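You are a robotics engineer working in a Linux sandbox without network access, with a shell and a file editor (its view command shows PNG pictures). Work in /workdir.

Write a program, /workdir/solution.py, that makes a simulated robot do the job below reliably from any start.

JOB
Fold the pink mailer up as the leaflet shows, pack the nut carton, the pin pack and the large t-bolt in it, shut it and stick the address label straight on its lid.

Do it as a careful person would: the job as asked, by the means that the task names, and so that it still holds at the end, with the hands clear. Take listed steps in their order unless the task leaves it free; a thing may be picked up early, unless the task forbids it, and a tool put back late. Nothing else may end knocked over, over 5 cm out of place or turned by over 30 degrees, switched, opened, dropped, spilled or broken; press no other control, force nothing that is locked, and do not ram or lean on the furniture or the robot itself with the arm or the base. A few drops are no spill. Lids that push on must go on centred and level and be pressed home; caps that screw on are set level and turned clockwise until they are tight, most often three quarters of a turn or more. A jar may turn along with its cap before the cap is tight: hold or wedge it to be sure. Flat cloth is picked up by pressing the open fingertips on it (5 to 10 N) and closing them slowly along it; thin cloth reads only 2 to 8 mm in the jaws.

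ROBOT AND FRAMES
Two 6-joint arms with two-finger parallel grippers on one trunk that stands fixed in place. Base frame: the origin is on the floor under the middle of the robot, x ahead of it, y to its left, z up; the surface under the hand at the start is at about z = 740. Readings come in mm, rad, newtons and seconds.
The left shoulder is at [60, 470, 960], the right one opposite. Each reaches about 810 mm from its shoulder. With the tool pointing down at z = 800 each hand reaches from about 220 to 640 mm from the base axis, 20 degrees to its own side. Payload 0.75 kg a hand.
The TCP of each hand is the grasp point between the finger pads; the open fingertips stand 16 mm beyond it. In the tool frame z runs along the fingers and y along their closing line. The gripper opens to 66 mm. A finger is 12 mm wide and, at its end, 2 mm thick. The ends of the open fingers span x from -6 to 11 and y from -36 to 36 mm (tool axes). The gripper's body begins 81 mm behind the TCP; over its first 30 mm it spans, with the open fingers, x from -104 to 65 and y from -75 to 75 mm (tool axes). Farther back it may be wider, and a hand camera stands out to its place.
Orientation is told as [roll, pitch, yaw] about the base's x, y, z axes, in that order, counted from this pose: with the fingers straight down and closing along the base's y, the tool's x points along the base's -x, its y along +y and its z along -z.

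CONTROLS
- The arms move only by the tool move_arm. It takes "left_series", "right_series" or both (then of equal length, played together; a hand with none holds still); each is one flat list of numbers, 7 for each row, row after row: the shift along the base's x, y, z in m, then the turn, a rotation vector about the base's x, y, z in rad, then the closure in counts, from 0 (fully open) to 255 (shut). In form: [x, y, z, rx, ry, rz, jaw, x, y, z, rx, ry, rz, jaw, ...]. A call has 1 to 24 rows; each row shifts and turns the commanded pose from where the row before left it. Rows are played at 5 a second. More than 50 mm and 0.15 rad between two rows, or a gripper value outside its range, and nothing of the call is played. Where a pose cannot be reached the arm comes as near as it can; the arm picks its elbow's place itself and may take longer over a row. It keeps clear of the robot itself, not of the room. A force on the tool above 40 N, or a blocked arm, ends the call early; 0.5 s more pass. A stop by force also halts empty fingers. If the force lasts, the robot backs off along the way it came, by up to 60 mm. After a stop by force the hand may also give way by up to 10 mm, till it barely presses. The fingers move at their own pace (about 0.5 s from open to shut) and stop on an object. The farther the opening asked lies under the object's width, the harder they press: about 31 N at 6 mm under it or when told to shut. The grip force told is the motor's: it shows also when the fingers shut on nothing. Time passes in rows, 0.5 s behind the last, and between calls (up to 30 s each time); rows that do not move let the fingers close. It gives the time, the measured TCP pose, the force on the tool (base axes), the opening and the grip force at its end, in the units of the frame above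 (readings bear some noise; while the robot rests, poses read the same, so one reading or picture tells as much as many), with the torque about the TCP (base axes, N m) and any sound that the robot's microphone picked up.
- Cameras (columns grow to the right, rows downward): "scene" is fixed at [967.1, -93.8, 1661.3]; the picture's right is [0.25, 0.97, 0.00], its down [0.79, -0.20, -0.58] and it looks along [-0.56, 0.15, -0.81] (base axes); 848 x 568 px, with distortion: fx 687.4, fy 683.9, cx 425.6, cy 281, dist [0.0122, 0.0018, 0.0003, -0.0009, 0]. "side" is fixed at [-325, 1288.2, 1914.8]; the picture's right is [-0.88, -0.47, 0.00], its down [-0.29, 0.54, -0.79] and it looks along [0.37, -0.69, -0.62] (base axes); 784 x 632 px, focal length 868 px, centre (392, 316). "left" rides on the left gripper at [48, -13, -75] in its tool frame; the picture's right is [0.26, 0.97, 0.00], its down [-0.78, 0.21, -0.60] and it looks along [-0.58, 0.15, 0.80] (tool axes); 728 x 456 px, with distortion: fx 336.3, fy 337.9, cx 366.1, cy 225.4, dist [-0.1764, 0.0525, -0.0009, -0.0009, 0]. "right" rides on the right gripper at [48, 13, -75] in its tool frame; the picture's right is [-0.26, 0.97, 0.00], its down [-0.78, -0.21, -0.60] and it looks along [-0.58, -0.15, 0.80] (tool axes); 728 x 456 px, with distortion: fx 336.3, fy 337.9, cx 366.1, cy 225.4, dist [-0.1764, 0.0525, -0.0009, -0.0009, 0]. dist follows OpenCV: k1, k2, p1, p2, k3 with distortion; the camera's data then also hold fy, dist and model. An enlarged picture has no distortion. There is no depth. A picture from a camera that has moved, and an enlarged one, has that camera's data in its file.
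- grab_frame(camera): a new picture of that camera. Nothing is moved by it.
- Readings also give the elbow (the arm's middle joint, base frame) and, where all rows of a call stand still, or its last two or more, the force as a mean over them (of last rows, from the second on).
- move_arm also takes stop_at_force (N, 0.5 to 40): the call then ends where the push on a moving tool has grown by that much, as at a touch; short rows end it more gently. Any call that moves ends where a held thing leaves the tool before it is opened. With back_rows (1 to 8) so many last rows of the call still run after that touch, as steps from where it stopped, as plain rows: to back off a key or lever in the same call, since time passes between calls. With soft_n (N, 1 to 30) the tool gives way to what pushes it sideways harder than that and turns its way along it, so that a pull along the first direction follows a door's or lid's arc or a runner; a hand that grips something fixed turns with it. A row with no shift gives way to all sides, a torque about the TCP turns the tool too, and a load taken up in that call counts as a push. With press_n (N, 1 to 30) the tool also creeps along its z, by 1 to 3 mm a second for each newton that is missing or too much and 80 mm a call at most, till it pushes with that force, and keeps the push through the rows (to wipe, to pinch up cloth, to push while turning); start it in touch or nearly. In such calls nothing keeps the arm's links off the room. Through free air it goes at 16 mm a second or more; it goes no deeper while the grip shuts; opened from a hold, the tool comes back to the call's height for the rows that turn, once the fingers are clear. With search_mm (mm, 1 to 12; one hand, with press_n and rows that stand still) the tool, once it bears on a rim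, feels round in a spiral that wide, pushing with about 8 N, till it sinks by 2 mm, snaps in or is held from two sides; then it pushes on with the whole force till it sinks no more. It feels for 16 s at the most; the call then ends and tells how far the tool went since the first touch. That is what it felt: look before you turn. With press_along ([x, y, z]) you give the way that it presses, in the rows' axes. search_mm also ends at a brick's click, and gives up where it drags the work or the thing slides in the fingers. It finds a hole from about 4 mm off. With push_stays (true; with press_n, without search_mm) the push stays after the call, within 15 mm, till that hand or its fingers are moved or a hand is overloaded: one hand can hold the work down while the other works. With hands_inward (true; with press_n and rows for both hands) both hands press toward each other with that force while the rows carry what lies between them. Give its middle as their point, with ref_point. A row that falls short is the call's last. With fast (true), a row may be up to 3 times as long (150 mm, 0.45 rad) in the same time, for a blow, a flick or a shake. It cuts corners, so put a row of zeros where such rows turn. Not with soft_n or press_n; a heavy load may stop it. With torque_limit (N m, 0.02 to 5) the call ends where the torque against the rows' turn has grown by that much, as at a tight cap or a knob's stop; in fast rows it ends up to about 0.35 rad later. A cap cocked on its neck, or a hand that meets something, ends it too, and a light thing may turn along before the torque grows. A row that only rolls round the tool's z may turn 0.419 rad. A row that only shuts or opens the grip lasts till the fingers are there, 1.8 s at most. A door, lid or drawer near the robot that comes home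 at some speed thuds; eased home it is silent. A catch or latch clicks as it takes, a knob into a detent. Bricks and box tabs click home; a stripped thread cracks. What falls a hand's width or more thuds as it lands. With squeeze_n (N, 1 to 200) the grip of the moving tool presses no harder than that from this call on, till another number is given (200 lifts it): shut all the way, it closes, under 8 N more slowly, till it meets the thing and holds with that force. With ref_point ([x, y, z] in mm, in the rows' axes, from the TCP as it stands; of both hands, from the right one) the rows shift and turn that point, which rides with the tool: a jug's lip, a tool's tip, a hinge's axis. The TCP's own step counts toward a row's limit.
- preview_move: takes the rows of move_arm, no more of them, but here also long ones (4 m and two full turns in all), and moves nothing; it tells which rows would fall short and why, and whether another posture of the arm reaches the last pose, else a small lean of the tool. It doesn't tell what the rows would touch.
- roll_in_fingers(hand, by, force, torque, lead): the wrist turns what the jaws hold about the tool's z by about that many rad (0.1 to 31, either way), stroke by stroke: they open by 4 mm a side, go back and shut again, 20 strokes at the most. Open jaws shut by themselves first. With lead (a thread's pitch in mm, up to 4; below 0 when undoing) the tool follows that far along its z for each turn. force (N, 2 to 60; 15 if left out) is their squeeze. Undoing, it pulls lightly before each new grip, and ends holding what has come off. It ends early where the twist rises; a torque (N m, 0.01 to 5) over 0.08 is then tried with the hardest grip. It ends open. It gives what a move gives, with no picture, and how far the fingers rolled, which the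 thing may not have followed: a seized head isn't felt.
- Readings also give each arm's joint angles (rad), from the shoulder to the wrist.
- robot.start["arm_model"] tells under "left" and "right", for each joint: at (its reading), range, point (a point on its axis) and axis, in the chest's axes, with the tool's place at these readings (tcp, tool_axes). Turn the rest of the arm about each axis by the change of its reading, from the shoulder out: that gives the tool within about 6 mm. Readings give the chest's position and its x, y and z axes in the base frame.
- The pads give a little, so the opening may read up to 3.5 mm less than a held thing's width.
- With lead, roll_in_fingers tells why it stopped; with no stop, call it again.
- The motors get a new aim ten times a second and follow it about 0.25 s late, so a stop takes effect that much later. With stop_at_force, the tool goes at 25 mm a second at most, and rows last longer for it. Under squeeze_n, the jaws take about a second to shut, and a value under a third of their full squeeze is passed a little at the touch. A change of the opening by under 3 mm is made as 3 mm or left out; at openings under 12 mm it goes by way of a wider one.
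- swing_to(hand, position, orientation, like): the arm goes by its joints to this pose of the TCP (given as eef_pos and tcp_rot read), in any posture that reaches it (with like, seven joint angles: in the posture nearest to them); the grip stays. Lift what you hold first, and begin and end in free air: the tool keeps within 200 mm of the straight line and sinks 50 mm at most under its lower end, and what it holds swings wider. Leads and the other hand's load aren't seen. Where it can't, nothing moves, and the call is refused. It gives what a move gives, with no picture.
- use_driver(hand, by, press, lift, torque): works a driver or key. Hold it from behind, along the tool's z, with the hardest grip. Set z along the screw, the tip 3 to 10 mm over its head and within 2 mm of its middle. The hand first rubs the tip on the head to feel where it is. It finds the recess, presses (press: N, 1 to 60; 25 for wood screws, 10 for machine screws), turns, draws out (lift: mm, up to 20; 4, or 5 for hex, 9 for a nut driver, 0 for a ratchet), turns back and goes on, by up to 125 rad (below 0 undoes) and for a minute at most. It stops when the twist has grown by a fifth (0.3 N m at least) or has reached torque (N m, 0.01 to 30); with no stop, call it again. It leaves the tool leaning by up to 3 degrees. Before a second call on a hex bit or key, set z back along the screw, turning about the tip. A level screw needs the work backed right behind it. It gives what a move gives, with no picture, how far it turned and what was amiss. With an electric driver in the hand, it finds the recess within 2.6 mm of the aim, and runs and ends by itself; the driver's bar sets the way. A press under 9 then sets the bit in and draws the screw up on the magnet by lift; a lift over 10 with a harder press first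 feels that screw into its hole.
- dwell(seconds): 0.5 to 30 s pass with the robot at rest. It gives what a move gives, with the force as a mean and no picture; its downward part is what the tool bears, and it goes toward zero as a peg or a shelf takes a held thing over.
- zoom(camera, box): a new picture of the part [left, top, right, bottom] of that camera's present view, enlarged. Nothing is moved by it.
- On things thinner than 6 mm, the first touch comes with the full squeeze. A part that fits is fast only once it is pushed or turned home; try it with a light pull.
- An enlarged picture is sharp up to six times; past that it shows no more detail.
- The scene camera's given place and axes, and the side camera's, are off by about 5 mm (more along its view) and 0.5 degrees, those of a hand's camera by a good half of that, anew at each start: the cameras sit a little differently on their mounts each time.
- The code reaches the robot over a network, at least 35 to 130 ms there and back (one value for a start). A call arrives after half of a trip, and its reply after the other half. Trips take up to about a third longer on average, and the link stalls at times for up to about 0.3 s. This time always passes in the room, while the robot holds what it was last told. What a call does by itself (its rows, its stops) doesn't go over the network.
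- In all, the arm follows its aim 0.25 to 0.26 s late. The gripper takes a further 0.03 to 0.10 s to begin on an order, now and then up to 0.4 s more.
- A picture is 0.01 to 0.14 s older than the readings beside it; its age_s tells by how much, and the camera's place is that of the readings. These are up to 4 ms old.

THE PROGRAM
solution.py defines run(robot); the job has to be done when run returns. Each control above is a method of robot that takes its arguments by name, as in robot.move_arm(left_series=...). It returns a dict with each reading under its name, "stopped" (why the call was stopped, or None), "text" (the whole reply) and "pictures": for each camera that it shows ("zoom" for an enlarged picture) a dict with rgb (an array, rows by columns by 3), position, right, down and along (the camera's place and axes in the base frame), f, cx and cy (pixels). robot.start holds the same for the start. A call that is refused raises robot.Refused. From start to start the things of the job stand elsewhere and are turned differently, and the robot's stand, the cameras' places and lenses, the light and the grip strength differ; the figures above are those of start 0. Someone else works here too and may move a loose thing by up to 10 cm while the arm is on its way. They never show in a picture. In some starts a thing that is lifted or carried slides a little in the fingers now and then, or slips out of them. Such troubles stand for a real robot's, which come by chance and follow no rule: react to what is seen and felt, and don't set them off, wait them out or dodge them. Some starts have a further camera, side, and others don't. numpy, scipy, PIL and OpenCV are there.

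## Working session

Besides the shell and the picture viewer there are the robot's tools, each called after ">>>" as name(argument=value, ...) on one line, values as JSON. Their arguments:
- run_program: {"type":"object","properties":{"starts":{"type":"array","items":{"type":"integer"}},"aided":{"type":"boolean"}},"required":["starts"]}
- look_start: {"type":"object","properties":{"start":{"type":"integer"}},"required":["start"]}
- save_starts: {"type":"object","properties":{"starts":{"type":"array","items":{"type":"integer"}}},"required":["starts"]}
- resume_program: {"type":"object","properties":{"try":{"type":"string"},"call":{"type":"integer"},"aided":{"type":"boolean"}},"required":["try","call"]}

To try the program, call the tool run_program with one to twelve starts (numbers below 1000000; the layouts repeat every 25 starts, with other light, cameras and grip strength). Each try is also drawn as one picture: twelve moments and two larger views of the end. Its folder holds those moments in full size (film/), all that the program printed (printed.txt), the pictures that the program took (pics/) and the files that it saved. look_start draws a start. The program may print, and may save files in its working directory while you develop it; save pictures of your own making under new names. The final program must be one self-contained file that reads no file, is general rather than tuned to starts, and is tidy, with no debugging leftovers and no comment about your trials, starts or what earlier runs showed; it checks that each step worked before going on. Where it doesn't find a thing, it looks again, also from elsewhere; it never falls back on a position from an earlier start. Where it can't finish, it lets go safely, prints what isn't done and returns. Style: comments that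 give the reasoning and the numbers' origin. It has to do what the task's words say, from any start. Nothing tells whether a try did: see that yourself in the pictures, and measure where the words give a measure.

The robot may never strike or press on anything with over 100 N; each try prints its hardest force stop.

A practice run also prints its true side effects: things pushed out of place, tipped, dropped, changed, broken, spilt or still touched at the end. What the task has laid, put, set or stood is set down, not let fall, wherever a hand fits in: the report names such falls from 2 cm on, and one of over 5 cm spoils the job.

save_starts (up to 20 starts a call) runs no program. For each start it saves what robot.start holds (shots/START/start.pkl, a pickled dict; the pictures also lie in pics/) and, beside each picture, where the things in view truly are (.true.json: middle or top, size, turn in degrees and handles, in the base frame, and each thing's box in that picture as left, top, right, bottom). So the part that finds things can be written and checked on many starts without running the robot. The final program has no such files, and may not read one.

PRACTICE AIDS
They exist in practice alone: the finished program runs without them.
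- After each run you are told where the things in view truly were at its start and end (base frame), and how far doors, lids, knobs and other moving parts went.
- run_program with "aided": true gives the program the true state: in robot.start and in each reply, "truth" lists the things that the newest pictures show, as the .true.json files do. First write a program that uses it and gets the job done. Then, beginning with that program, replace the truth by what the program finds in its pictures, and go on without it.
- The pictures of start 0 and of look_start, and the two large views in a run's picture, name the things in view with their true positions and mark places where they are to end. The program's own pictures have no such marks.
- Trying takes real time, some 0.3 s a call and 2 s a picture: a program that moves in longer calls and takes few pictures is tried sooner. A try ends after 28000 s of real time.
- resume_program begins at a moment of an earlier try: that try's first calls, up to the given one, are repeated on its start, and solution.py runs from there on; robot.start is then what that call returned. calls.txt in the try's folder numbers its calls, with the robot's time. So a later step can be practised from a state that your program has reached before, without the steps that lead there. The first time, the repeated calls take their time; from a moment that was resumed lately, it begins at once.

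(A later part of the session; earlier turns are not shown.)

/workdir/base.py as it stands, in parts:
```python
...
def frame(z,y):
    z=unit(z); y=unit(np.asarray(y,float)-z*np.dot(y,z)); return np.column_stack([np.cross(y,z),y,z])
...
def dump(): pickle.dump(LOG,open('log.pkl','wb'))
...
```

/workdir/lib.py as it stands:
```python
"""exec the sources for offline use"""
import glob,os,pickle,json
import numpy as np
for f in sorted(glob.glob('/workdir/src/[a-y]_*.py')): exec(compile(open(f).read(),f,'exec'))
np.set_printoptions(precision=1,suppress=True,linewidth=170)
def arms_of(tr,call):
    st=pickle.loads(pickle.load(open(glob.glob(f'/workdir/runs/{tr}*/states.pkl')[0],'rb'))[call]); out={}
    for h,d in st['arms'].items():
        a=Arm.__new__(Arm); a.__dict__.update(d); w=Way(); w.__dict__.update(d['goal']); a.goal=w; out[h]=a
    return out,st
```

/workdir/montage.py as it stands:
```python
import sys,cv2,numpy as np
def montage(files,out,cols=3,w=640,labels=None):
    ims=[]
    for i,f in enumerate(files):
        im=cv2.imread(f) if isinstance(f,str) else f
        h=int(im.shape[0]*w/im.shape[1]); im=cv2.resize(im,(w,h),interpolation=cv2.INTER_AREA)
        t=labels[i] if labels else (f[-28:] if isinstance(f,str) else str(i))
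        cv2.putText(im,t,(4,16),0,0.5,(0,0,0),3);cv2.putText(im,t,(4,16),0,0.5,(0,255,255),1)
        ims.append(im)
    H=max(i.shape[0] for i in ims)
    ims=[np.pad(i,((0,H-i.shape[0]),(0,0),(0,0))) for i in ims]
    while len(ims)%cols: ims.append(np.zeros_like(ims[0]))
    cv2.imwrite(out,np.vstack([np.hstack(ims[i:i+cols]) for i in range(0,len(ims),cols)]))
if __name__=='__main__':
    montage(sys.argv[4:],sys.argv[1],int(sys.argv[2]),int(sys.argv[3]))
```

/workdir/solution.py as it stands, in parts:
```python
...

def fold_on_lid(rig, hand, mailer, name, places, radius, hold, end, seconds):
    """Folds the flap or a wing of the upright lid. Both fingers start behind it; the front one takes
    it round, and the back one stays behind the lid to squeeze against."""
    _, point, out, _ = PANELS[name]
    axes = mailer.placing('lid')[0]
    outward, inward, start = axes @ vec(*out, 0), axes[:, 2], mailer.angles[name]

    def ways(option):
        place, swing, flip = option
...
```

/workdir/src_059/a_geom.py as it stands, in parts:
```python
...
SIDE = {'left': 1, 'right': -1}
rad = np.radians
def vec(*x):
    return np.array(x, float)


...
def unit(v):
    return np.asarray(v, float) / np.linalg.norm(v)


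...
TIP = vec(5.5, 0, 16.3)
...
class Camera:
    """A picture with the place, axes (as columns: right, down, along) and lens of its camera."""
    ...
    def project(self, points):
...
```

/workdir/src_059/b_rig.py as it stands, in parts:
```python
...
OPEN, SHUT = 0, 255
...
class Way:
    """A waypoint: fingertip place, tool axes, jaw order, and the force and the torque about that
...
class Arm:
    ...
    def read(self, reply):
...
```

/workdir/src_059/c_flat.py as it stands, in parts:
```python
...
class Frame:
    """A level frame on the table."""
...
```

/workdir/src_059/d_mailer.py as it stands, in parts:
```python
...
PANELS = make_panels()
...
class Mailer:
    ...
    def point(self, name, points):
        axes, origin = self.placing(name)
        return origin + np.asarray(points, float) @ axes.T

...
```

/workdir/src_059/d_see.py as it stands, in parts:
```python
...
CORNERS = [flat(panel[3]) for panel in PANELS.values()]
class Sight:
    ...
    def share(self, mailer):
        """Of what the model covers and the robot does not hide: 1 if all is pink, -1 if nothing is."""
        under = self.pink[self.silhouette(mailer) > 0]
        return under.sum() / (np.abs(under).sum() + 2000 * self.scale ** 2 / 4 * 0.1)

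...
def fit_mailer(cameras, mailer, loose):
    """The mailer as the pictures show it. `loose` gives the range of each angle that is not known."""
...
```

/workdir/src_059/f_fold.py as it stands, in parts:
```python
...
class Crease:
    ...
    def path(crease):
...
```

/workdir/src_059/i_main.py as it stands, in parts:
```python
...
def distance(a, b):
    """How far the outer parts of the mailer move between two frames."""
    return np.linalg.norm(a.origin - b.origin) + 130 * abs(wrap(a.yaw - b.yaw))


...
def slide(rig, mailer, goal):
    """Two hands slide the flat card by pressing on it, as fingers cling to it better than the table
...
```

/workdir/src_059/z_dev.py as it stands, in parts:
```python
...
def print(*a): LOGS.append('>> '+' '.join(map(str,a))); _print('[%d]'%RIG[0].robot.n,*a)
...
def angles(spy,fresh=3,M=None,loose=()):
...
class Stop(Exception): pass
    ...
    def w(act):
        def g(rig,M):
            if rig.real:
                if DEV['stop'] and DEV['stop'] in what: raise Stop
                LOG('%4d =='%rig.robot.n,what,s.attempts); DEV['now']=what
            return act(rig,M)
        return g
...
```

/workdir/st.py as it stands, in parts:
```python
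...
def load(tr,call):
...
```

View /workdir/runs/059_start9/film.png

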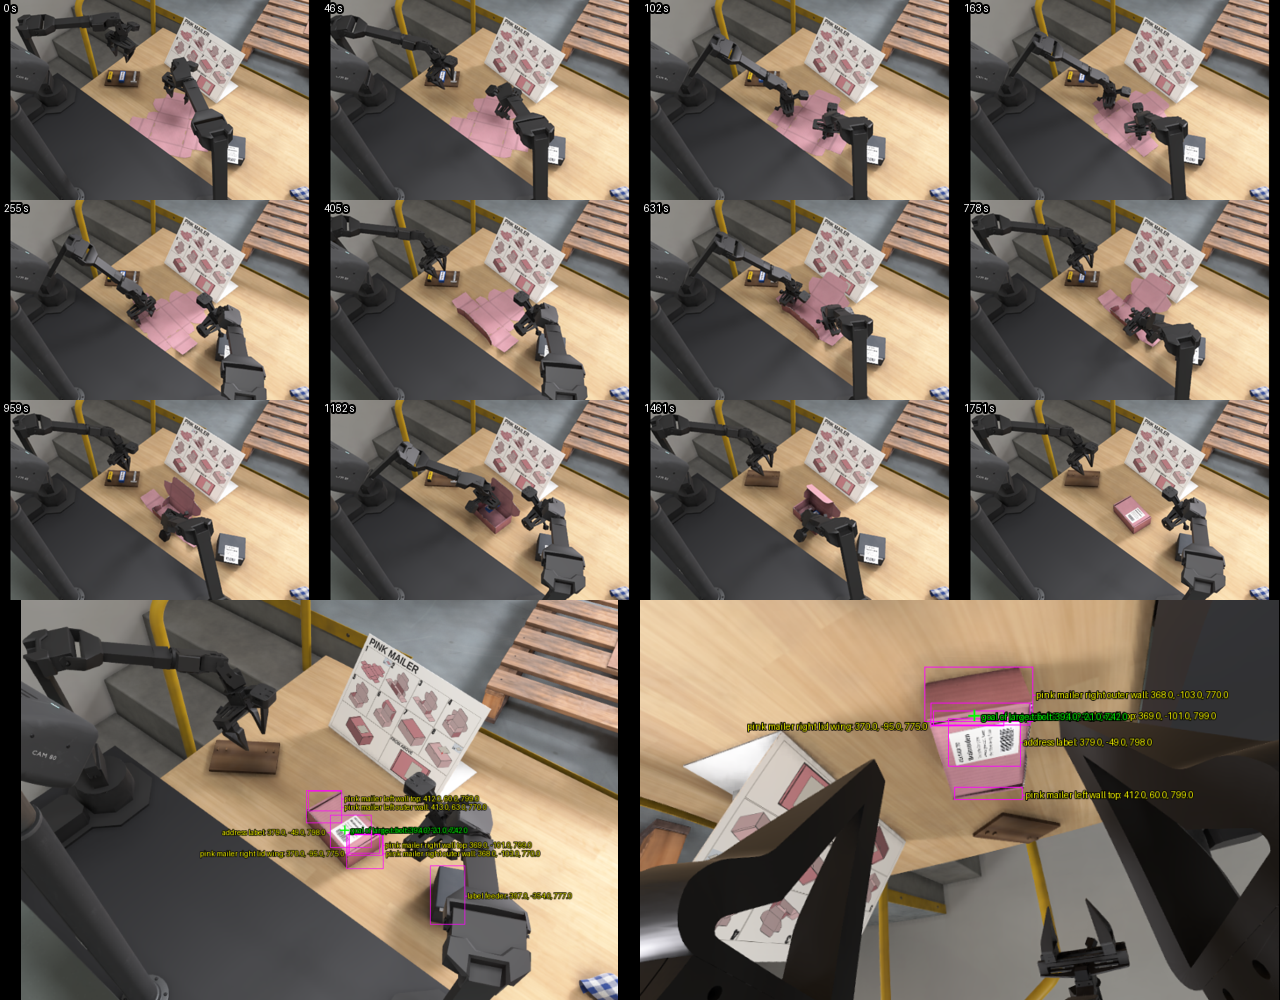

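```bash
cd /workdir && stat -c '%y %n' runs/059_start1/solution.py runs/059_start14/truth.pkl runs/059_start1/truth.pkl | cut -c12-19,36-; for s in 9 1; do echo "--- $s"; grep -A200 "== fold the flap" runs/059_start$s/log.txt | grep -v "share\|stick_label" | sed 's/true (\([-0-9 ]*\)) t0/(\1)/; s/fold_on_lid/fol/; s/ dP / /' | cut -c1-125 | head -$((s==9?52:0)); done; echo; grep -A200 "== lower the lid" runs/059_start1/log.txt | grep -v "share\|stick_label" | sed 's/true (\([-0-9 ]*\)) t0/(\1)/; s/ dP / /' | cut -c1-130
```

```text
14:17:14 runs/059_start1/solution.py
15:12:19 runs/059_start14/truth.pkl
14:57:22 runs/059_start1/truth.pkl
--- 9
 649 == fold the flap 1
     plan flap r ([215.5, -30.0, -0.4, 1.0], 0.2) ([172.0, 58.0, -1.1, 1.0], 0.1)
 659     fol 2152 (391 -20 -9) back=90 r [ 0.5 -0.8 -3.4] F [0. 1. 2.] op 20.3
 663     fol 2154 (389 -19 -11) back=90 flap=117 r [-0.2 -1.   3.4] F [1. 0. 5.] op 44.1
 665     fol 2155 (389 -19 -11) front=89 back=90 flap=65 r [1.7 0.9 2.1] F [ 0.  0. -4.] op 47.0
 674 1361s seen (390.8 -21.2 -10.4) (389 -19 -10) lid=0/? flap=61/65 sh [0.91, 0.84]
 674 == fold the left wing 1
     plan left wing l ([150.0, 77.5, -0.4, 1.0], 0.3) ([-10.0, -117.5, 0.5, -1.0], 0.8)
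 683     fol 2152 (388 -20 -10) front=89 l [-0.6 -1.2 -2.1] F [-7.  4.  4.] op 20.3
 686     fol 2154 (388 -20 -10) lw=172 l [ 1.4  1.3 -1.8] F [-7.  5.  3.] op 5.8
 688     fol 2155 (388 -21 -10) front=89 lw=72 l [ 1.1  0.8 -0.2] F [ 7. -3. -4.] op 55.4
 697 1409s seen (390.2 -22.3 -10.2) (388 -21 -10) lid=-1/? flap=61/65 lw=39/72 sh [0.91, 0.86]
 697 == fold the left wing 2
     plan left wing l ([150.0, 77.5, -0.4, -1.0], 0.3) ([-10.0, -117.5, 0.5, -1.0], 0.8)
 706     fol 2152 (386 -24 -10) front=89 lw=72 l [ 0.3 -1.6 -3.7] F [-7.  3.  3.] op 33.1
 709     fol 2154 (386 -24 -10) front=89 lid=-3 lw=172 l [ 1.6  1.7 -2. ] F [-5.  4.  2.] op 6.1
 711     fol 2155 (386 -25 -10) front=89 lw=96 l [-0.5  1.4 -1.4] F [ 6. -3. -5.] op 55.4
 719 1450s seen (388.7 -26.2 -10.1) (387 -24 -10) lid=-1/? flap=61/65 lw=38/96 sh [0.92, 0.85]
 719 == fold the left wing 3
     plan left wing l ([150.0, 77.5, -0.4, -1.0], 0.3) ([-10.0, -117.5, 0.5, -1.0], 0.8)
 727     fol 2152 (385 -27 -10) front=89 lw=96 l [-0.5  0.7 -2.8] F [-6.  4.  2.] op 32.2
 730     fol 2154 (386 -28 -11) front=89 lid=-2 lw=172 l [ 2.4  2.2 -3.4] F [-5.  6.  4.] op 6.1
 732     fol 2155 (386 -28 -11) front=89 lw=99 l [-0.6  0.9 -3.6] F [ 7. -4. -5.] op 55.7
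 740 1489s seen (386.6 -29.1 -10.1) (386 -27 -10) lid=-2/? lw=38/99 sh [0.91, 0.83]
 740 == fold the left wing 4
     plan left wing l ([150.0, 77.5, -0.4, -1.0], 0.3) ([-10.0, -117.5, 0.5, -1.0], 0.8)
 748     fol 2152 (384 -29 -10) front=89 lw=99 l [ 0.7 -0.1 -2.4] F [-6.  4.  2.] op 33.1
 751     fol 2154 (384 -29 -10) front=89 lid=-3 lw=172 l [-0.1  2.  -5.2] F [-5.  4.  2.] op 6.4
 753     fol 2155 (384 -29 -10) front=89 lw=101 l [-3.1  1.8 -2.2] F [ 6. -4. -5.] op 55.4
 761 1528s seen (385.8 -28.7 -10.2) (385 -27 -10) lid=-1/? lw=101/101 sh [0.9, 0.85]
 761 == fold the right wing 1
     plan right wing r ([150.0, -77.5, 0.6, 1.0], 0.6) ([-10.0, 117.5, -0.5, 1.0], 1.0)
 770     fol 2152 (384 -23 -10) front=88 lw=101 r [ 3.   0.6 -0.1] F [-5. -3.  2.] op 20.3
 773     fol 2154 (384 -24 -10) lid=-2 flap=64 rw=172 r [ 0.6  0.1 -2.4] F [-5. -3.  2.] op 6.1
 775     fol 2155 (384 -24 -10) front=88 lw=101 r [-2.2  1.5  0.5] F [ 6.  3. -4.] op 55.4
 783 1566s seen (385.8 -25.7 -10.1) (384 -24 -10) lid=-2/? rw=91/90 sh [0.91, 0.87]
 783 == lower the lid 1
     plan lid r ([0.0, -0.2, 1.0], 0.2)
 787     lower_lid 2185 (384 -24 -10) back=89 flap=64 lw=101 r [-1.8 -1.5 -5.9] F [1. 2. 2.] op 0.0
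 790     lower_lid 2186 (384 -24 -10) front=89 back=91 lid=72 flap=64 lw=101 r [ 2.2 -3.6 -0.1] F [2. 0. 3.] op 0.0
 792     lower_lid 2187 (384 -24 -10) front=89 back=91 lid=42 flap=64 lw=101 r [3.2 1.4 2.3] F [ 1.  1. -3.] op 0.0
 797 1596s seen (384.2 -26.6 -10.4) (384 -24 -10) lid=43/? flap=63/64 sh [0.93, 0.9]
 797 == shut the lid 1
     plan lid l ([15.0, 0.2, -1.0], 0.5) ([0.0, 0.7, 0.3, 0.0], 0.2)
 806     shut_lid 2251 (384 -24 -10) back=91 lid=48 flap=64 lw=101 l [-1.5  1.6 -9.2] F [ 4. -6.  0.] op 54.5
 809     shut_lid 2253 (391 -24 -14) front=89 back=90 lid=67 flap=109 lw=100 l [6.2 4.  6.6] F [-4.  5.  4.] op 35.4
 811     shut_lid 2254 (390 -24 -14) front=89 back=91 lid=91 flap=88 l [-0.5  5.5 -2.2] F [ 1. -2. 10.] op 66.1
 814     shut_lid 2256 (390 -24 -14) front=89 back=91 lid=91 flap=88 l [1.7 2.  5.4] F [ 0. -0. -4.] op 66.1
 822 1647s seen (390.5 -25.6 -14.1) (390 -24 -14) lid=91/? flap=85/? sh [0.94, 0.94]
 822 == stick the label on 1
 824 located label [ 359.8 -374.6  740. ] 27 ([359.0, -374.0, 815.0], 27.0, 0)
 861 1708s seen (391.7 -21.8 -15.0) (390 -21 -15) sh [0.94, 0.93]
--- 1

 734 == lower the lid 1
     plan lid r ([0.0, -0.2, -1.0], 0.1)
 737     lower_lid 2185 (377 -27 -11) back=89 flap=65 lw=95 r [-2.1 -0.8 -8.2] F [2. 2. 2.] op 0.0
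 740     lower_lid 2186 (377 -27 -11) front=89 back=91 lid=70 flap=65 lw=95 r [ 3.1 -4.6  2.5] F [2. 1. 3.] op 0.0
 742     lower_lid 2187 (377 -27 -11) front=89 back=91 lid=41 flap=65 lw=95 r [ 2.3 -0.6  1.3] F [ 1. -0. -4.] op 0.0
 746 1482s seen (377.9 -30.0 -11.2) (377 -27 -11) lid=43/? flap=66/65 lw=92/95 sh [0.92, 0.94]
 746 == shut the lid 1
     plan lid l ([0.0, 0.4, 1.0], 0.6) ([0.0, 0.7, 0.3, 0.0], 0.1)
 754     shut_lid 2251 (377 -27 -11) back=91 lid=42 flap=65 lw=95 l [-0.8  0.9 -2.8] F [ 1. -0.  2.] op 54.7
 758     shut_lid 2253 (377 -27 -11) front=89 back=91 lid=63 flap=125 lw=95 l [6.1 3.  5.4] F [-5.  8.  4.] op 35.6
 760     shut_lid 2254 (376 -27 -11) front=91 back=91 lid=87 flap=52 l [1.3 3.3 1. ] F [ 3. -3. 11.] op 65.9
 763     shut_lid 2256 (372 -26 -13) front=90 back=91 lid=62 flap=55 l [1.2 1.7 2.1] F [ 1.  0. -3.] op 65.9
 770 1527s seen (373.4 -28.4 -13.4) (372 -26 -13) lid=56/? flap=54/? lw=92/95 sh [0.97, 0.92]
 770 == shut the lid 2
     plan lid l ([0.0, 0.2, 1.0], 0.1) ([0.0, 0.7, 0.3, 4.71], 0.1)
 777     shut_lid 2251 (372 -26 -13) front=90 back=91 lid=54 flap=55 lw=95 l [ 0.3  2.  -4.4] F [ 1. -1.  2.] op 56.9
 781     shut_lid 2253 (372 -26 -13) front=90 back=90 lid=68 flap=121 lw=95 l [4.5 2.3 2.1] F [-5.  6.  2.] op 35.6
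 783     shut_lid 2254 (372 -26 -13) front=89 back=91 lid=91 flap=88 l [ 0.1  4.2 -4. ] F [-1.  2. 11.] op 65.9
 786     shut_lid 2256 (372 -26 -13) front=89 back=91 lid=91 flap=88 l [ 1.9  0.9 -0.8] F [ 2.  0. -3.] op 65.5
 792 1568s seen (373.7 -27.2 -13.3) (372 -26 -13) lid=89/? flap=87/? sh [0.92, 0.94]
 792 == stick the label on 1
 794 located label [ 388. -476.  740.] 28 ([389.0, -475.0, 815.0], 29.0, 0)
 831 1630s seen (372.2 -24.4 -15.0) (370 -23 -15) sh [0.95, 0.93]
 831 == press the label down 1
     plan label r ([-0.2, -1.0, 0.0], 0.0)
 849 1674s seen (373.2 -24.5 -14.7) (371 -22 -14) sh [0.95, 0.95]
```

```bash
cd /workdir && grep -A12 "== fold the right wing 1" runs/059_start8/log.txt | grep fold_on | sed 's/true (\([-0-9 ]*\)) t0/(\1)/; s/fold_on_lid/fol/; s/ dP / /' | cut -c1-125; grep -A4 "== fold the left wing" runs/059_start7/log.txt | grep fold_on | sed 's/true (\([-0-9 ]*\)) t0/(\1)/; s/fold_on_lid/fol/; s/ dP / /' | cut -c1-125; rm -f v/a.png; python3 montage.py v/a.png 3 480 $(ls runs/059_start9/s_068[368]_*) $(ls runs/059_start8/s_08[01]*_fold_on* | head -3)
```

```text
 810     fol 2152 (375 -21 -9) front=89 lw=86 rt=87 r [-1.3  0.4 -1.9] F [-5. -2.  2.] op 20.0
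 813     fol 2154 (374 -18 -9) lid=5 lw=86 rt=87 rw=23 r [ 7.8 -4.2 -2.3] F [-3. -4.  3.] op 8.6
 815     fol 2155 (364 -20 -14) front=89 lw=86 rt=87 rw=21 r [0.3 0.6 1.8] F [ 5.  2. -5.] op 55.5
 734     fol 2152 (386 -27 -5) front=89 l [ 2.3  2.9 -4.1] F [-6.  3.  3.] op 19.9
 737     fol 2154 (385 -27 -5) lid=-4 lw=166 l [ 0.7 -0.6 -1. ] F [-7.  5.  3.] op 14.7
 739     fol 2155 (385 -27 -5) front=89 lw=65 l [ 0.3 -2.1  3.9] F [ 7. -4. -4.] op 54.9
 758     fol 2152 (384 -31 -6) front=89 lw=65 l [-0.3  0.9 -3.2] F [-6.  4.  2.] op 47.9
 761     fol 2154 (384 -31 -6) lid=-2 lw=172 l [ 0.4  1.8 -5.4] F [-7.  5.  3.] op 5.9
 763     fol 2155 (384 -31 -6) front=89 lw=80 l [-1.2  0.4  0.6] F [ 7. -4. -5.] op 56.0
```

View /workdir/v/a.png

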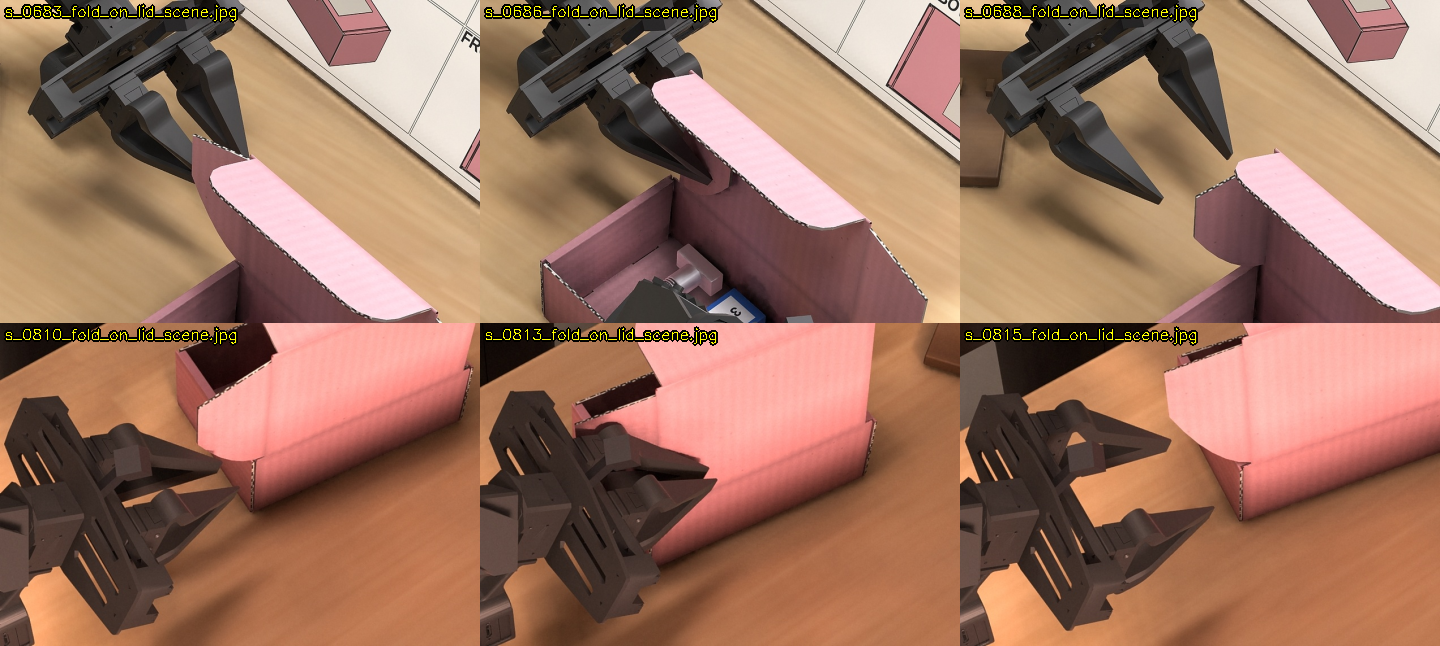

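```bash
cd /workdir
cat > vw.py <<'E'
"""stored survey views: vw.py TRY CALL [CALL..] draws them with the fit"""
from lib import *
import sys,time
TN={'front':'front wall','back':'back wall','lid':'lid','flap':'tuck flap'}
for _s in SIDE: TN.update({_s+' front ear':_s+' front ear',_s+' back ear':_s+' back ear',_s+' outer':_s+' outer wall',_s+' top':_s+' wall top',_s+' inner':_s+' inner wall',_s+' wing':_s+' lid wing'})
def view(tr,call):
    D=pickle.load(open(f'/workdir/runs/{tr}/view_{int(call):04d}.pkl','rb')); T=D['truth']
    cams=[Camera(*c) for c in D['cams']]; M=Mailer(Frame(*D['M'][0]),D['M'][1]); m=T['pink mailer']
    true=Mailer(Frame(*m['centre'][:2],rad(m['yaw']+90)),{k:(T[TN[k]]['now'] if TN.get(k) in T else 0) for k in PANELS})
    return cams,M,D['loose'],true
def calls(tr): return sorted(int(f[-8:-4]) for f in glob.glob(f'/workdir/runs/{tr}/view_*.pkl'))
def draw(s,M):
    im=s.camera.rgb[...,::-1].copy()
    for n,c in zip(PANELS,CORNERS): cv2.polylines(im,[s.camera.project(M.point(n,c)).clip(-3000,3000).astype(np.int32)],True,(0,255,0),1)
    p=cv2.resize(np.uint8(127+127*s.pink),im.shape[1::-1]); return cv2.resize(np.hstack([im,np.dstack([p]*3)]),(820,257))
def pose(M): return '(%d %d %d)'%(*M.frame.origin[:2],np.degrees(M.frame.yaw))
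if __name__=='__main__':
    ims=[]
    for a in sys.argv[1:]:
        tr,c=a.split(':'); cams,M,loose,T=view(tr,calls(tr)[int(c)] if c[0]=='-' else c); F,S=fit_mailer(cams,M,loose)
        print(a,'from',pose(M),'fit',pose(F),'true',pose(T),{k:(int(F.angles[k]),int(T.angles[k])) for k in PANELS if k in loose or abs(F.angles[k]-T.angles[k])>8},[round(float(s.share(F)),2) for s in S])
        ims.append(np.hstack([draw(s,F) for s in S[:2]]))
    cv2.imwrite('v/a.png',np.vstack(ims))
E
rm -f v/a.png; python3 vw.py 059_start12:-4 059_start13:-4 059_start7:-4 059_start7:-2 059_start14:-2 059_start9:719
```

```text
059_start12:-4 from (289 -28 -12) fit (288 -27 -12) true (284 -31 -13) {} [0.61, -0.05]
059_start13:-4 from (368 -21 -17) fit (368 -21 -17) true (365 -23 -18) {} [0.92, 0.75]
059_start7:-4 from (384 -28 -6) fit (349 -7 1) true (310 -1 -36) {'lid': (29, 9), 'flap': (67, 66)} [0.51, 0.92]
059_start7:-2 from (310 -1 -36) fit (310 -1 -35) true (310 -1 -36) {'lid': (10, 9), 'flap': (65, 66)} [0.84, 0.87, 0.3]
059_start14:-2 from (300 11 -2) fit (266 14 -26) true (271 15 -26) {'lid': (11, 9), 'flap': (96, 65), 'left wing': (89, 68)} [0.6, 0.76, 0.44]
059_start9:719 from (390 -22 -10) fit (388 -26 -10) true (387 -24 -10) {'lid': (-1, -1), 'left wing': (38, 96)} [0.92, 0.85]
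```

View /workdir/v/a.png

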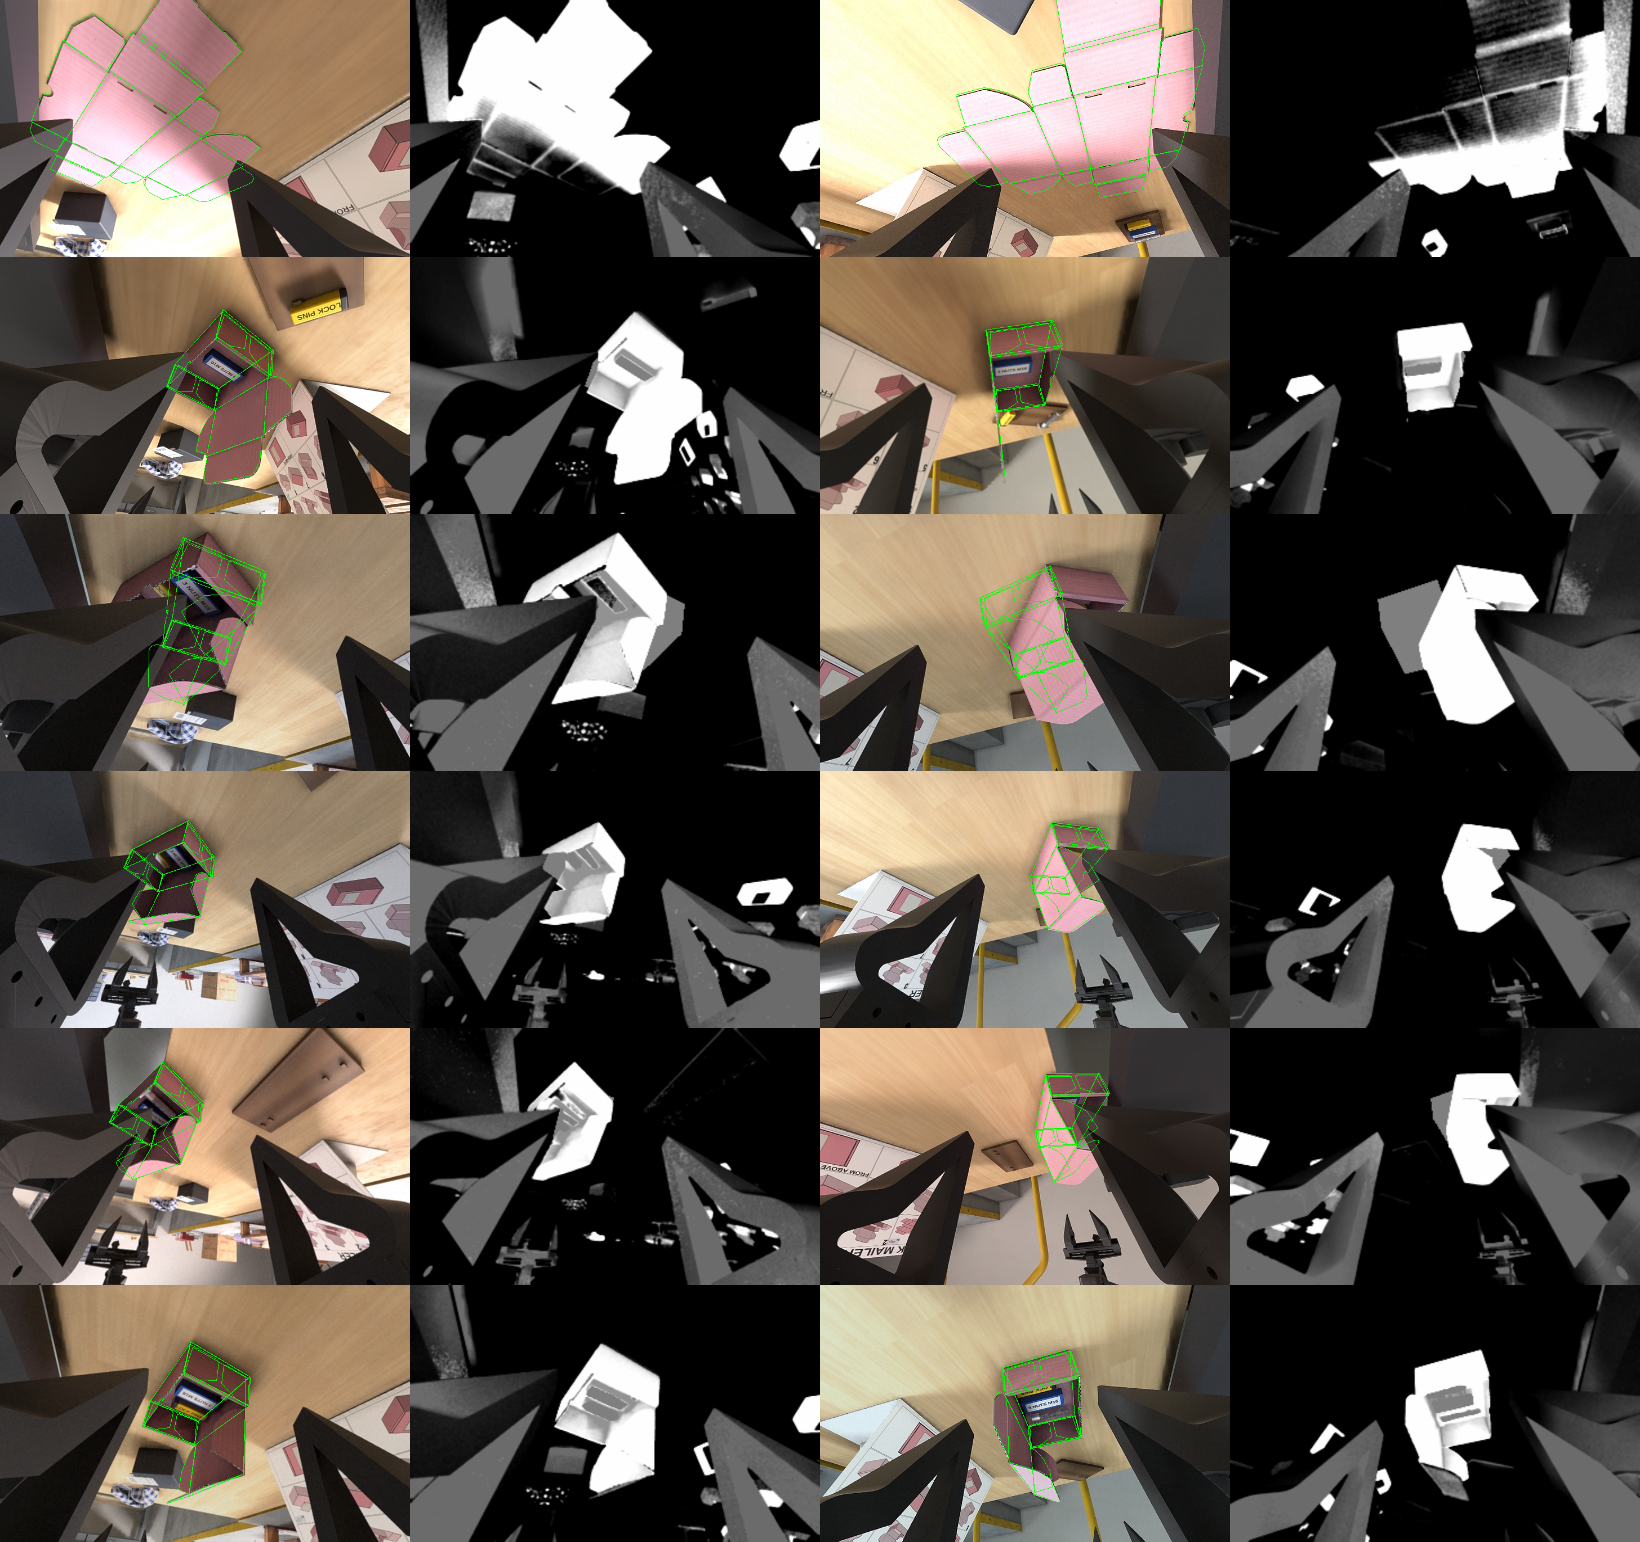

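```bash
cd /workdir && grep -A14 "== pack the large t-bolt 1" runs/059_start10/log.txt | cut -c1-150; grep -A14 "== pack the large t-bolt 2" runs/059_start10/log.txt | cut -c1-150; for s in 1 7 8 9 11 13 14; do echo -n "$s: "; grep -A40 "== pack the nut" runs/059_start$s/log.txt | grep -m12 "share" | awk '{printf "%s%s ", substr($2,1,1),$NF}'; echo; done; ls runs/059_start10/pics | grep png | tail -24 | tr '\n' ' '
```

```text
 509 == pack the large t-bolt 1
        share large t-bolt 0.69
 511 located large t-bolt [400.1 245.6 752. ] 234 ([398.0, 247.0, 760.0], -126.0, 0)
     plan large t-bolt l ([0.45, -1.0, 0.0, 0.0, -0.12], 1.2)
        share large t-bolt 0.79
 513 located large t-bolt [400.9 246.4 752. ] 234 ([398.0, 247.0, 760.0], -126.0, 0)
      shift [-1.1  0.1  0. ]
        share large t-bolt -0.26
        share large t-bolt 0.04
      NOT in box large t-bolt
>> pack the large t-bolt: the large t-bolt is not in the box
 538 1102s seen (391.0 -33.1 -2.6) true (389 -34 -3) t0 sh [0.93, 0.92]
 538 == pack the large t-bolt 2
        share large t-bolt 0.00
        share large t-bolt -0.28
 538 == pack the large t-bolt 2
        share large t-bolt 0.00
        share large t-bolt -0.28
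        share large t-bolt 0.04
      NOT in box large t-bolt
        share large t-bolt 0.90
        share large t-bolt 0.85
 550 located large t-bolt [700.9 217.6 740. ] 263 ([392.0, 7.0, 750.0], -3.0, 0)
>> pack the large t-bolt: the hands cannot get at the large t-bolt
 553 1132s seen (390.5 -31.2 -2.4) true (389 -34 -3) t0 sh [0.9, 0.93]
  PLACE [390. -31.] -2 edge 165.0 cpu 48
  PLACE [390. -31.] -2 edge 165.0 cpu 51
>> pack the large t-bolt: there is no room for the hands
 555 1132s seen (390.5 -31.0 -2.3) true (389 -34 -3) t0 sh [0.9, 0.95]
  PLACE [391. -31.] -2 edge 165.0 cpu 54
1: n0.82 n0.76 n0.83 p0.84 p0.86 p0.30 l0.60 l0.55 l0.35 
7: n0.97 n0.98 n0.84 p0.92 p0.90 p0.20 l0.96 l0.90 l0.14 
8: n0.91 n0.91 n0.84 p0.84 p0.82 p0.28 l0.64 l0.56 l0.25 
9: n0.89 n0.90 n0.77 p0.85 p0.83 p0.24 l0.68 l0.74 l-0.01 l0.19 
11: n0.78 n0.78 n0.79 p0.77 p0.83 p0.24 l0.63 l0.53 l0.14 
13: n0.80 n0.74 n0.63 
14: n0.78 n0.79 n0.75 p0.81 p0.79 p0.30 l0.55 l0.47 l0.17 
559_zoom.png 562_zoom.png 563_zoom.png 565_zoom.png 567_left.png 584_zoom.png 587_zoom.png 592_zoom.png 593_zoom.png 595_zoom.png 597_zoom.png 600_zoom.png 603_left.png 605_zoom.png 607_zoom.png 608_zoom.png 609_zoom.png 610_zoom.png 611_zoom.png 612_zoom.png 613_zoom.png 614_zoom.png 615_zoom.png 617_zoom.png 
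```

```bash
cd /workdir && rm -f v/a.png; P=runs/059_start10/pics; python3 montage.py v/a.png 3 520 $P/584_zoom.png $P/587_zoom.png $P/605_zoom.png; grep "^533 \|^53[0-9] " runs/059_start10/calls.txt | head -0
```

```text
(no output)
```

View /workdir/v/a.png

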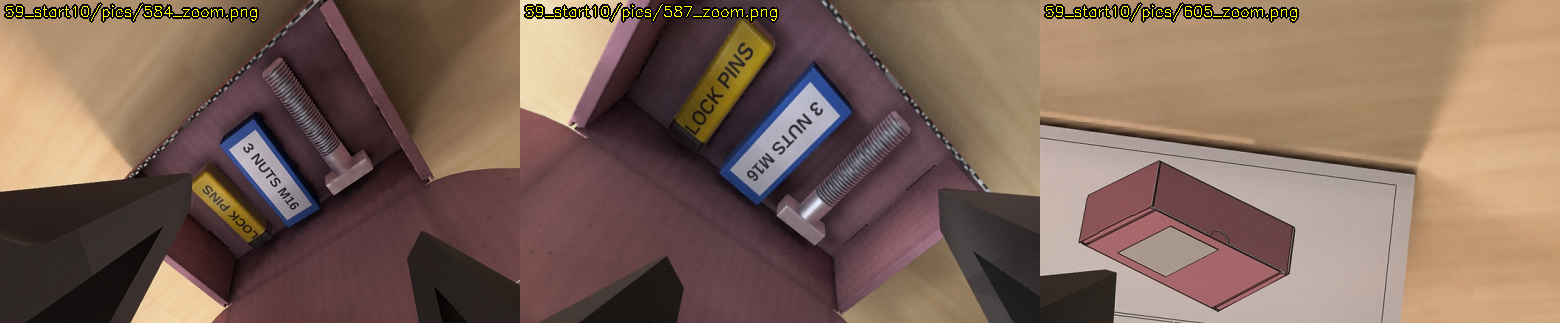

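```bash
cd /workdir && for s in 1 7 8 9 10 11 13 14; do echo "-- $s"; python3 - $s <<'E'
import sys,re
L=open(f'/workdir/runs/059_start{sys.argv[1]}/log.txt').read().split('\n')
idx=[i for i,l in enumerate(L) if ' == ' in l]+[len(L)]
from collections import Counter
name=lambda i:L[i].split('== ')[1].rsplit(' ',1)[0]
C=Counter(name(i) for i in idx[:-1])
for a,b in zip(idx,idx[1:]):
    n=name(a)
    if C[n]>1 and ('lift' in n or 'ear' in n):
        B=L[a+1:b]; plan=[re.sub(r'.*? ([lr]) \(',r'\1 (',l) for l in B if 'plan' in l][:1]; felt=[l.split()[-1] for l in B if 'felt' in l]
        seen=[re.sub(r'.*seen (\(.*?\)) true (\(.*?\)) t\d+(.*) sh.*',r'\1\2\3',l) for l in B if 'seen' in l][:1]
        print(''.join(w[0] for w in n.split() if w!='the'),*plan,*felt,*seen,*[l[:70] for l in B if l.startswith('>>') or '! call' in l])
E
done
```

```text
-- 1
lf r ([-40.0, 0.2, 1.0], 0.3) -1.1 -1.2 (342.8 -37.5 -29.7)(341 -35 -29) front=0/?
lf r ([-40.0, 0.2, 1.0], 0.3) -2.1 -0.7 (342.2 -35.7 -28.9)(340 -34 -28) front=10/?
-- 7
lf l ([-65.0, -0.2, 1.0], 0.7) 1.7 1.1 (338.6 -12.4 -10.4)(338 -14 -11) front=0/?
lf l ([-65.0, -0.2, 1.0], 0.8) 0.8 1.5 (337.3 -13.0 -10.1)(337 -15 -10) front=15/?
-- 8
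lf r ([-40.0, 0.2, 1.0], 0.3) -0.6 -0.9 (341.8 -44.0 -29.4)(346 -43 -29) front=1/?
lf r ([-40.0, 0.2, 1.0], 0.3) -1.0 0.1 (345.1 -51.1 -30.0)(350 -50 -30) front=3/?
lf r ([-40.0, 0.2, 1.0], 0.2) -0.8 -0.4 (345.0 -51.9 -29.7)(350 -50 -29) front=12/?
lrbe r ([0.0, -0.0, -1.0], 0.0) 0.0 0.2 (309.5 -42.9 -17.3)(315 -41 -17) rbe=0/0
lrbe r ([0.0, -0.0, -1.0], 0.0) 0.4 0.6 (309.3 -44.1 -17.5)(314 -42 -17) rbe=4/5
lrbe r ([0.0, -0.0, -1.0], 0.0) 0.7 0.8 (308.7 -45.3 -17.9)(313 -43 -18) rbe=15/16
-- 9
flfe l ([0.2, 1.0], 0.4) ([-101.0, -44.0, -0.8, 1.0], 2.4) (382.8 -10.7 -6.5)(381 -9 -6) front=80/? lfe=0/94 li=22/18 rbe=94/89
flfe l ([0.2, 1.0], 0.4) ([-101.0, -44.0, -0.8, 1.0], 2.4) (382.8 -12.2 -7.1)(382 -12 -7) front=81/? lfe=0/102 li=22/18 rbe=94/89
flfe l ([0.2, 1.0], 0.4) ([-101.0, -44.0, -0.8, 1.0], 2.5) (384.9 -15.0 -7.7)(384 -14 -7) front=79/? lfe=0/103 li=22/18 rbe=94/89
flfe l ([0.2, 1.0], 0.4) ([-101.0, -44.0, -0.8, 1.0], 2.5) (386.8 -19.7 -9.0)(386 -18 -9) front=78/? lfe=0/103 li=22/18 rbe=94/89
flfe l ([0.2, 1.0], 0.4) ([-101.0, -44.0, -0.8, 1.0], 2.7) (389.2 -21.1 -9.4)(388 -20 -9) front=79/? lfe=104/103 li=22/18 rbe=94/89
-- 10
-- 11
llbe l ([0.0, 0.5, 1.0], 1.8) -1.0 -2.2 (352.2 -15.3 -11.7)(349 -17 -11) lbe=2/?
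llbe l ([0.0, 0.5, 1.0], 2.3) -1.7 -1.6 (354.0 -22.2 -8.7)(352 -23 -8) lbe=10/?
-- 13
lf r ([-40.0, -0.0, 1.0], 0.0) 1.6 1.7 (320.3 -120.4 -26.5)(315 -122 -26) front=1/?
lf r ([-40.0, -0.1, 1.0], 0.1) 1.9 1.9 (319.7 -121.7 -26.2)(315 -123 -26) front=8/?
llbe r ([0.0, 0.1, -1.0], 1.4) 1.4 1.6 (321.3 -132.7 -24.5)(316 -134 -24) lbe=0/?
llbe r ([0.0, 0.1, -1.0], 1.0) 1.2 1.4 (317.6 -148.8 -20.2)(314 -150 -20) lbe=8/?
lrbe r ([0.0, -0.0, -1.0], 0.0) 1.7 1.3 (298.6 -161.2 -16.9)(295 -164 -17) rbe=0/1
lrbe r ([0.0, -0.0, -1.0], 0.0) 1.6 1.7 (299.5 -162.6 -16.9)(294 -165 -17) rbe=4/4
lrbe r ([0.0, -0.0, -1.0], 0.0) 1.6 1.5 (298.5 -163.5 -16.8)(294 -166 -17) rbe=15/16
-- 14
lf r ([40.0, -0.0, 1.0], 0.1) 0.2 -0.2 (380.4 -95.1 6.7)(384 -95 7) front=0/?
lf r ([65.0, -0.0, 1.0], 0.3) -0.1 0.4 (379.1 -95.1 7.0)(383 -95 7) front=15/?
llbe r ([0.0, 0.1, 1.0], 0.6) -0.3 -0.8 (314.6 -142.2 -0.8)(319 -142 0) lbe=5/4 rfe=-8/-12
llbe r ([0.0, 0.1, 1.0], 0.6) -0.1 -0.4 (318.9 -158.9 3.3)(323 -157 4) lbe=12/10 rfe=-8/-12
lrbe r ([0.0, -0.0, -1.0], 0.0) 0.3 0.2 (323.6 -70.0 -7.6)(328 -70 -7) rfe=-8/-12 rbe=6/6
lrbe r ([0.0, -0.0, -1.0], 0.0) -0.5 -0.1 (322.1 -71.1 -7.5)(326 -71 -7) rfe=-8/-12 rbe=18/18
```

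```bash
cd /workdir
cat > t_sv.py <<'E'
"""all stored surveys: t_sv.py part (0|1)"""
from vw import *
def way_of(c,h):
    g=SIDE[h]; m=np.column_stack([unit((.26*g,.97,0)),unit((-.78,.21*g,-.6)),unit((-.58,.15*g,.8))]); R=c.axes@np.linalg.inv(m)
    return Way(c.place+R@(TIP-vec(48,-13*g,-75)),R,OPEN)
if __name__=='__main__':
  cv2.setNumThreads(1); part=int(sys.argv[1]); out=[]; i=0
  for tr in sorted(os.path.basename(d) for d in glob.glob('runs/05[9]_start*')+glob.glob('runs/058_start[2356]')):
    for c in calls(tr):
        D=pickle.load(open(f'runs/{tr}/view_{c:04d}.pkl','rb'))
        if not D['loose'] or len(D['cams'])>2: continue
        i+=1
        if i%2!=part: continue
        cams,M,loose,T=view(tr,c); F,S=fit_mailer(cams,M,loose); fresh=lambda k:TN[k] in D['truth'] and D['truth'][TN[k]]['call']>c-4
        out.append((tr,c,{k:(F.angles[k],T.angles[k],fresh(k)) for k in loose if TN[k] in D['truth']},[s.share(F) for s in S],distance(F.frame,T.frame)))
  pickle.dump(out,open(f'v/sv{part}.pkl','wb'))
E
cat > sv.sh <<'E'
export OMP_NUM_THREADS=1 OPENBLAS_NUM_THREADS=1; python3 t_sv.py 0 & python3 t_sv.py 1; wait
python3 - <<'F'
import pickle,numpy as np,collections
O=sum((pickle.load(open(f'v/sv{p}.pkl','rb')) for p in(0,1)),[]); E=collections.defaultdict(list)
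for tr,c,A,sh,d in O:
    bad={k:(int(a),int(t)) for k,(a,t,f) in A.items() if f and abs(a-t)>9}
    for k,(a,t,f) in A.items():
        if f: E[k.replace('left ','').replace('right ','')].append(a-t)
    if bad or d>12 or min(sh)<.75: print(tr[1:3],tr[9:],c,bad,np.round(sh,2),int(d))
print(len(O),{k:'%d %.1f/%.1f'%(len(v),np.median(v),np.percentile(np.abs(v),90)) for k,v in E.items()})
F
E
time bash sv.sh
```

```text
58 3 152 {'right front ear': (15, -15)} [0.95 0.93] 9
58 3 253 {} [0.73] 9
58 3 331 {'left front ear': (7, 93)} [0.92 0.9 ] 7
58 3 404 {} [0.88 0.74] 10
58 5 411 {'left front ear': (0, 92)} [0.9  0.88] 4
58 5 449 {'left front ear': (0, 100)} [0.91 0.85] 4
58 5 588 {'left inner': (-35, 105)} [0.91 0.86] 6
58 6 359 {'left front ear': (0, 93)} [0.88 0.86] 4
59 1 691 {'left wing': (37, 72)} [0.92 0.93] 4
59 14 1215 {'lid': (29, 9), 'flap': (42, 65)} [0.66 0.71] 84
59 7 812 {} [0.66 0.81] 0
59 8 825 {'right wing': (1, 21)} [0.95 0.93] 6
59 8 1111 {} [0.39 0.57] 10
59 8 1127 {} [0.73 0.79] 6
59 9 368 {'left front ear': (0, 94)} [0.92 0.81] 3
59 9 410 {'left front ear': (0, 103)} [0.91 0.8 ] 3
59 9 697 {'left wing': (39, 72)} [0.91 0.86] 2
59 9 740 {'left wing': (38, 99)} [0.91 0.83] 2
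58 3 211 {} [0.95 0.49] 6
58 5 430 {'left front ear': (0, 98)} [0.91 0.87] 5
59 14 1213 {'lid': (31, 9), 'flap': (43, 65)} [0.71 0.79] 93
59 7 808 {'lid': (29, 9)} [0.51 0.92] 123
59 9 389 {'left front ear': (0, 102)} [0.92 0.85] 0
59 9 431 {'left front ear': (0, 103)} [0.92 0.8 ] 1
59 9 719 {'left wing': (38, 96)} [0.92 0.85] 2
302 {'inner': '26 0.5/3.4', 'front ear': '57 0.9/94.0', 'back': '84 0.0/2.5', 'back ear': '33 0.1/3.0', 'lid': '46 1.5/3.7', 'wing': '21 0.8/35.3', 'flap': '22 -2.0/4.0'}
real	1m39.189s
user	3m12.664s
sys	0m1.320s
```

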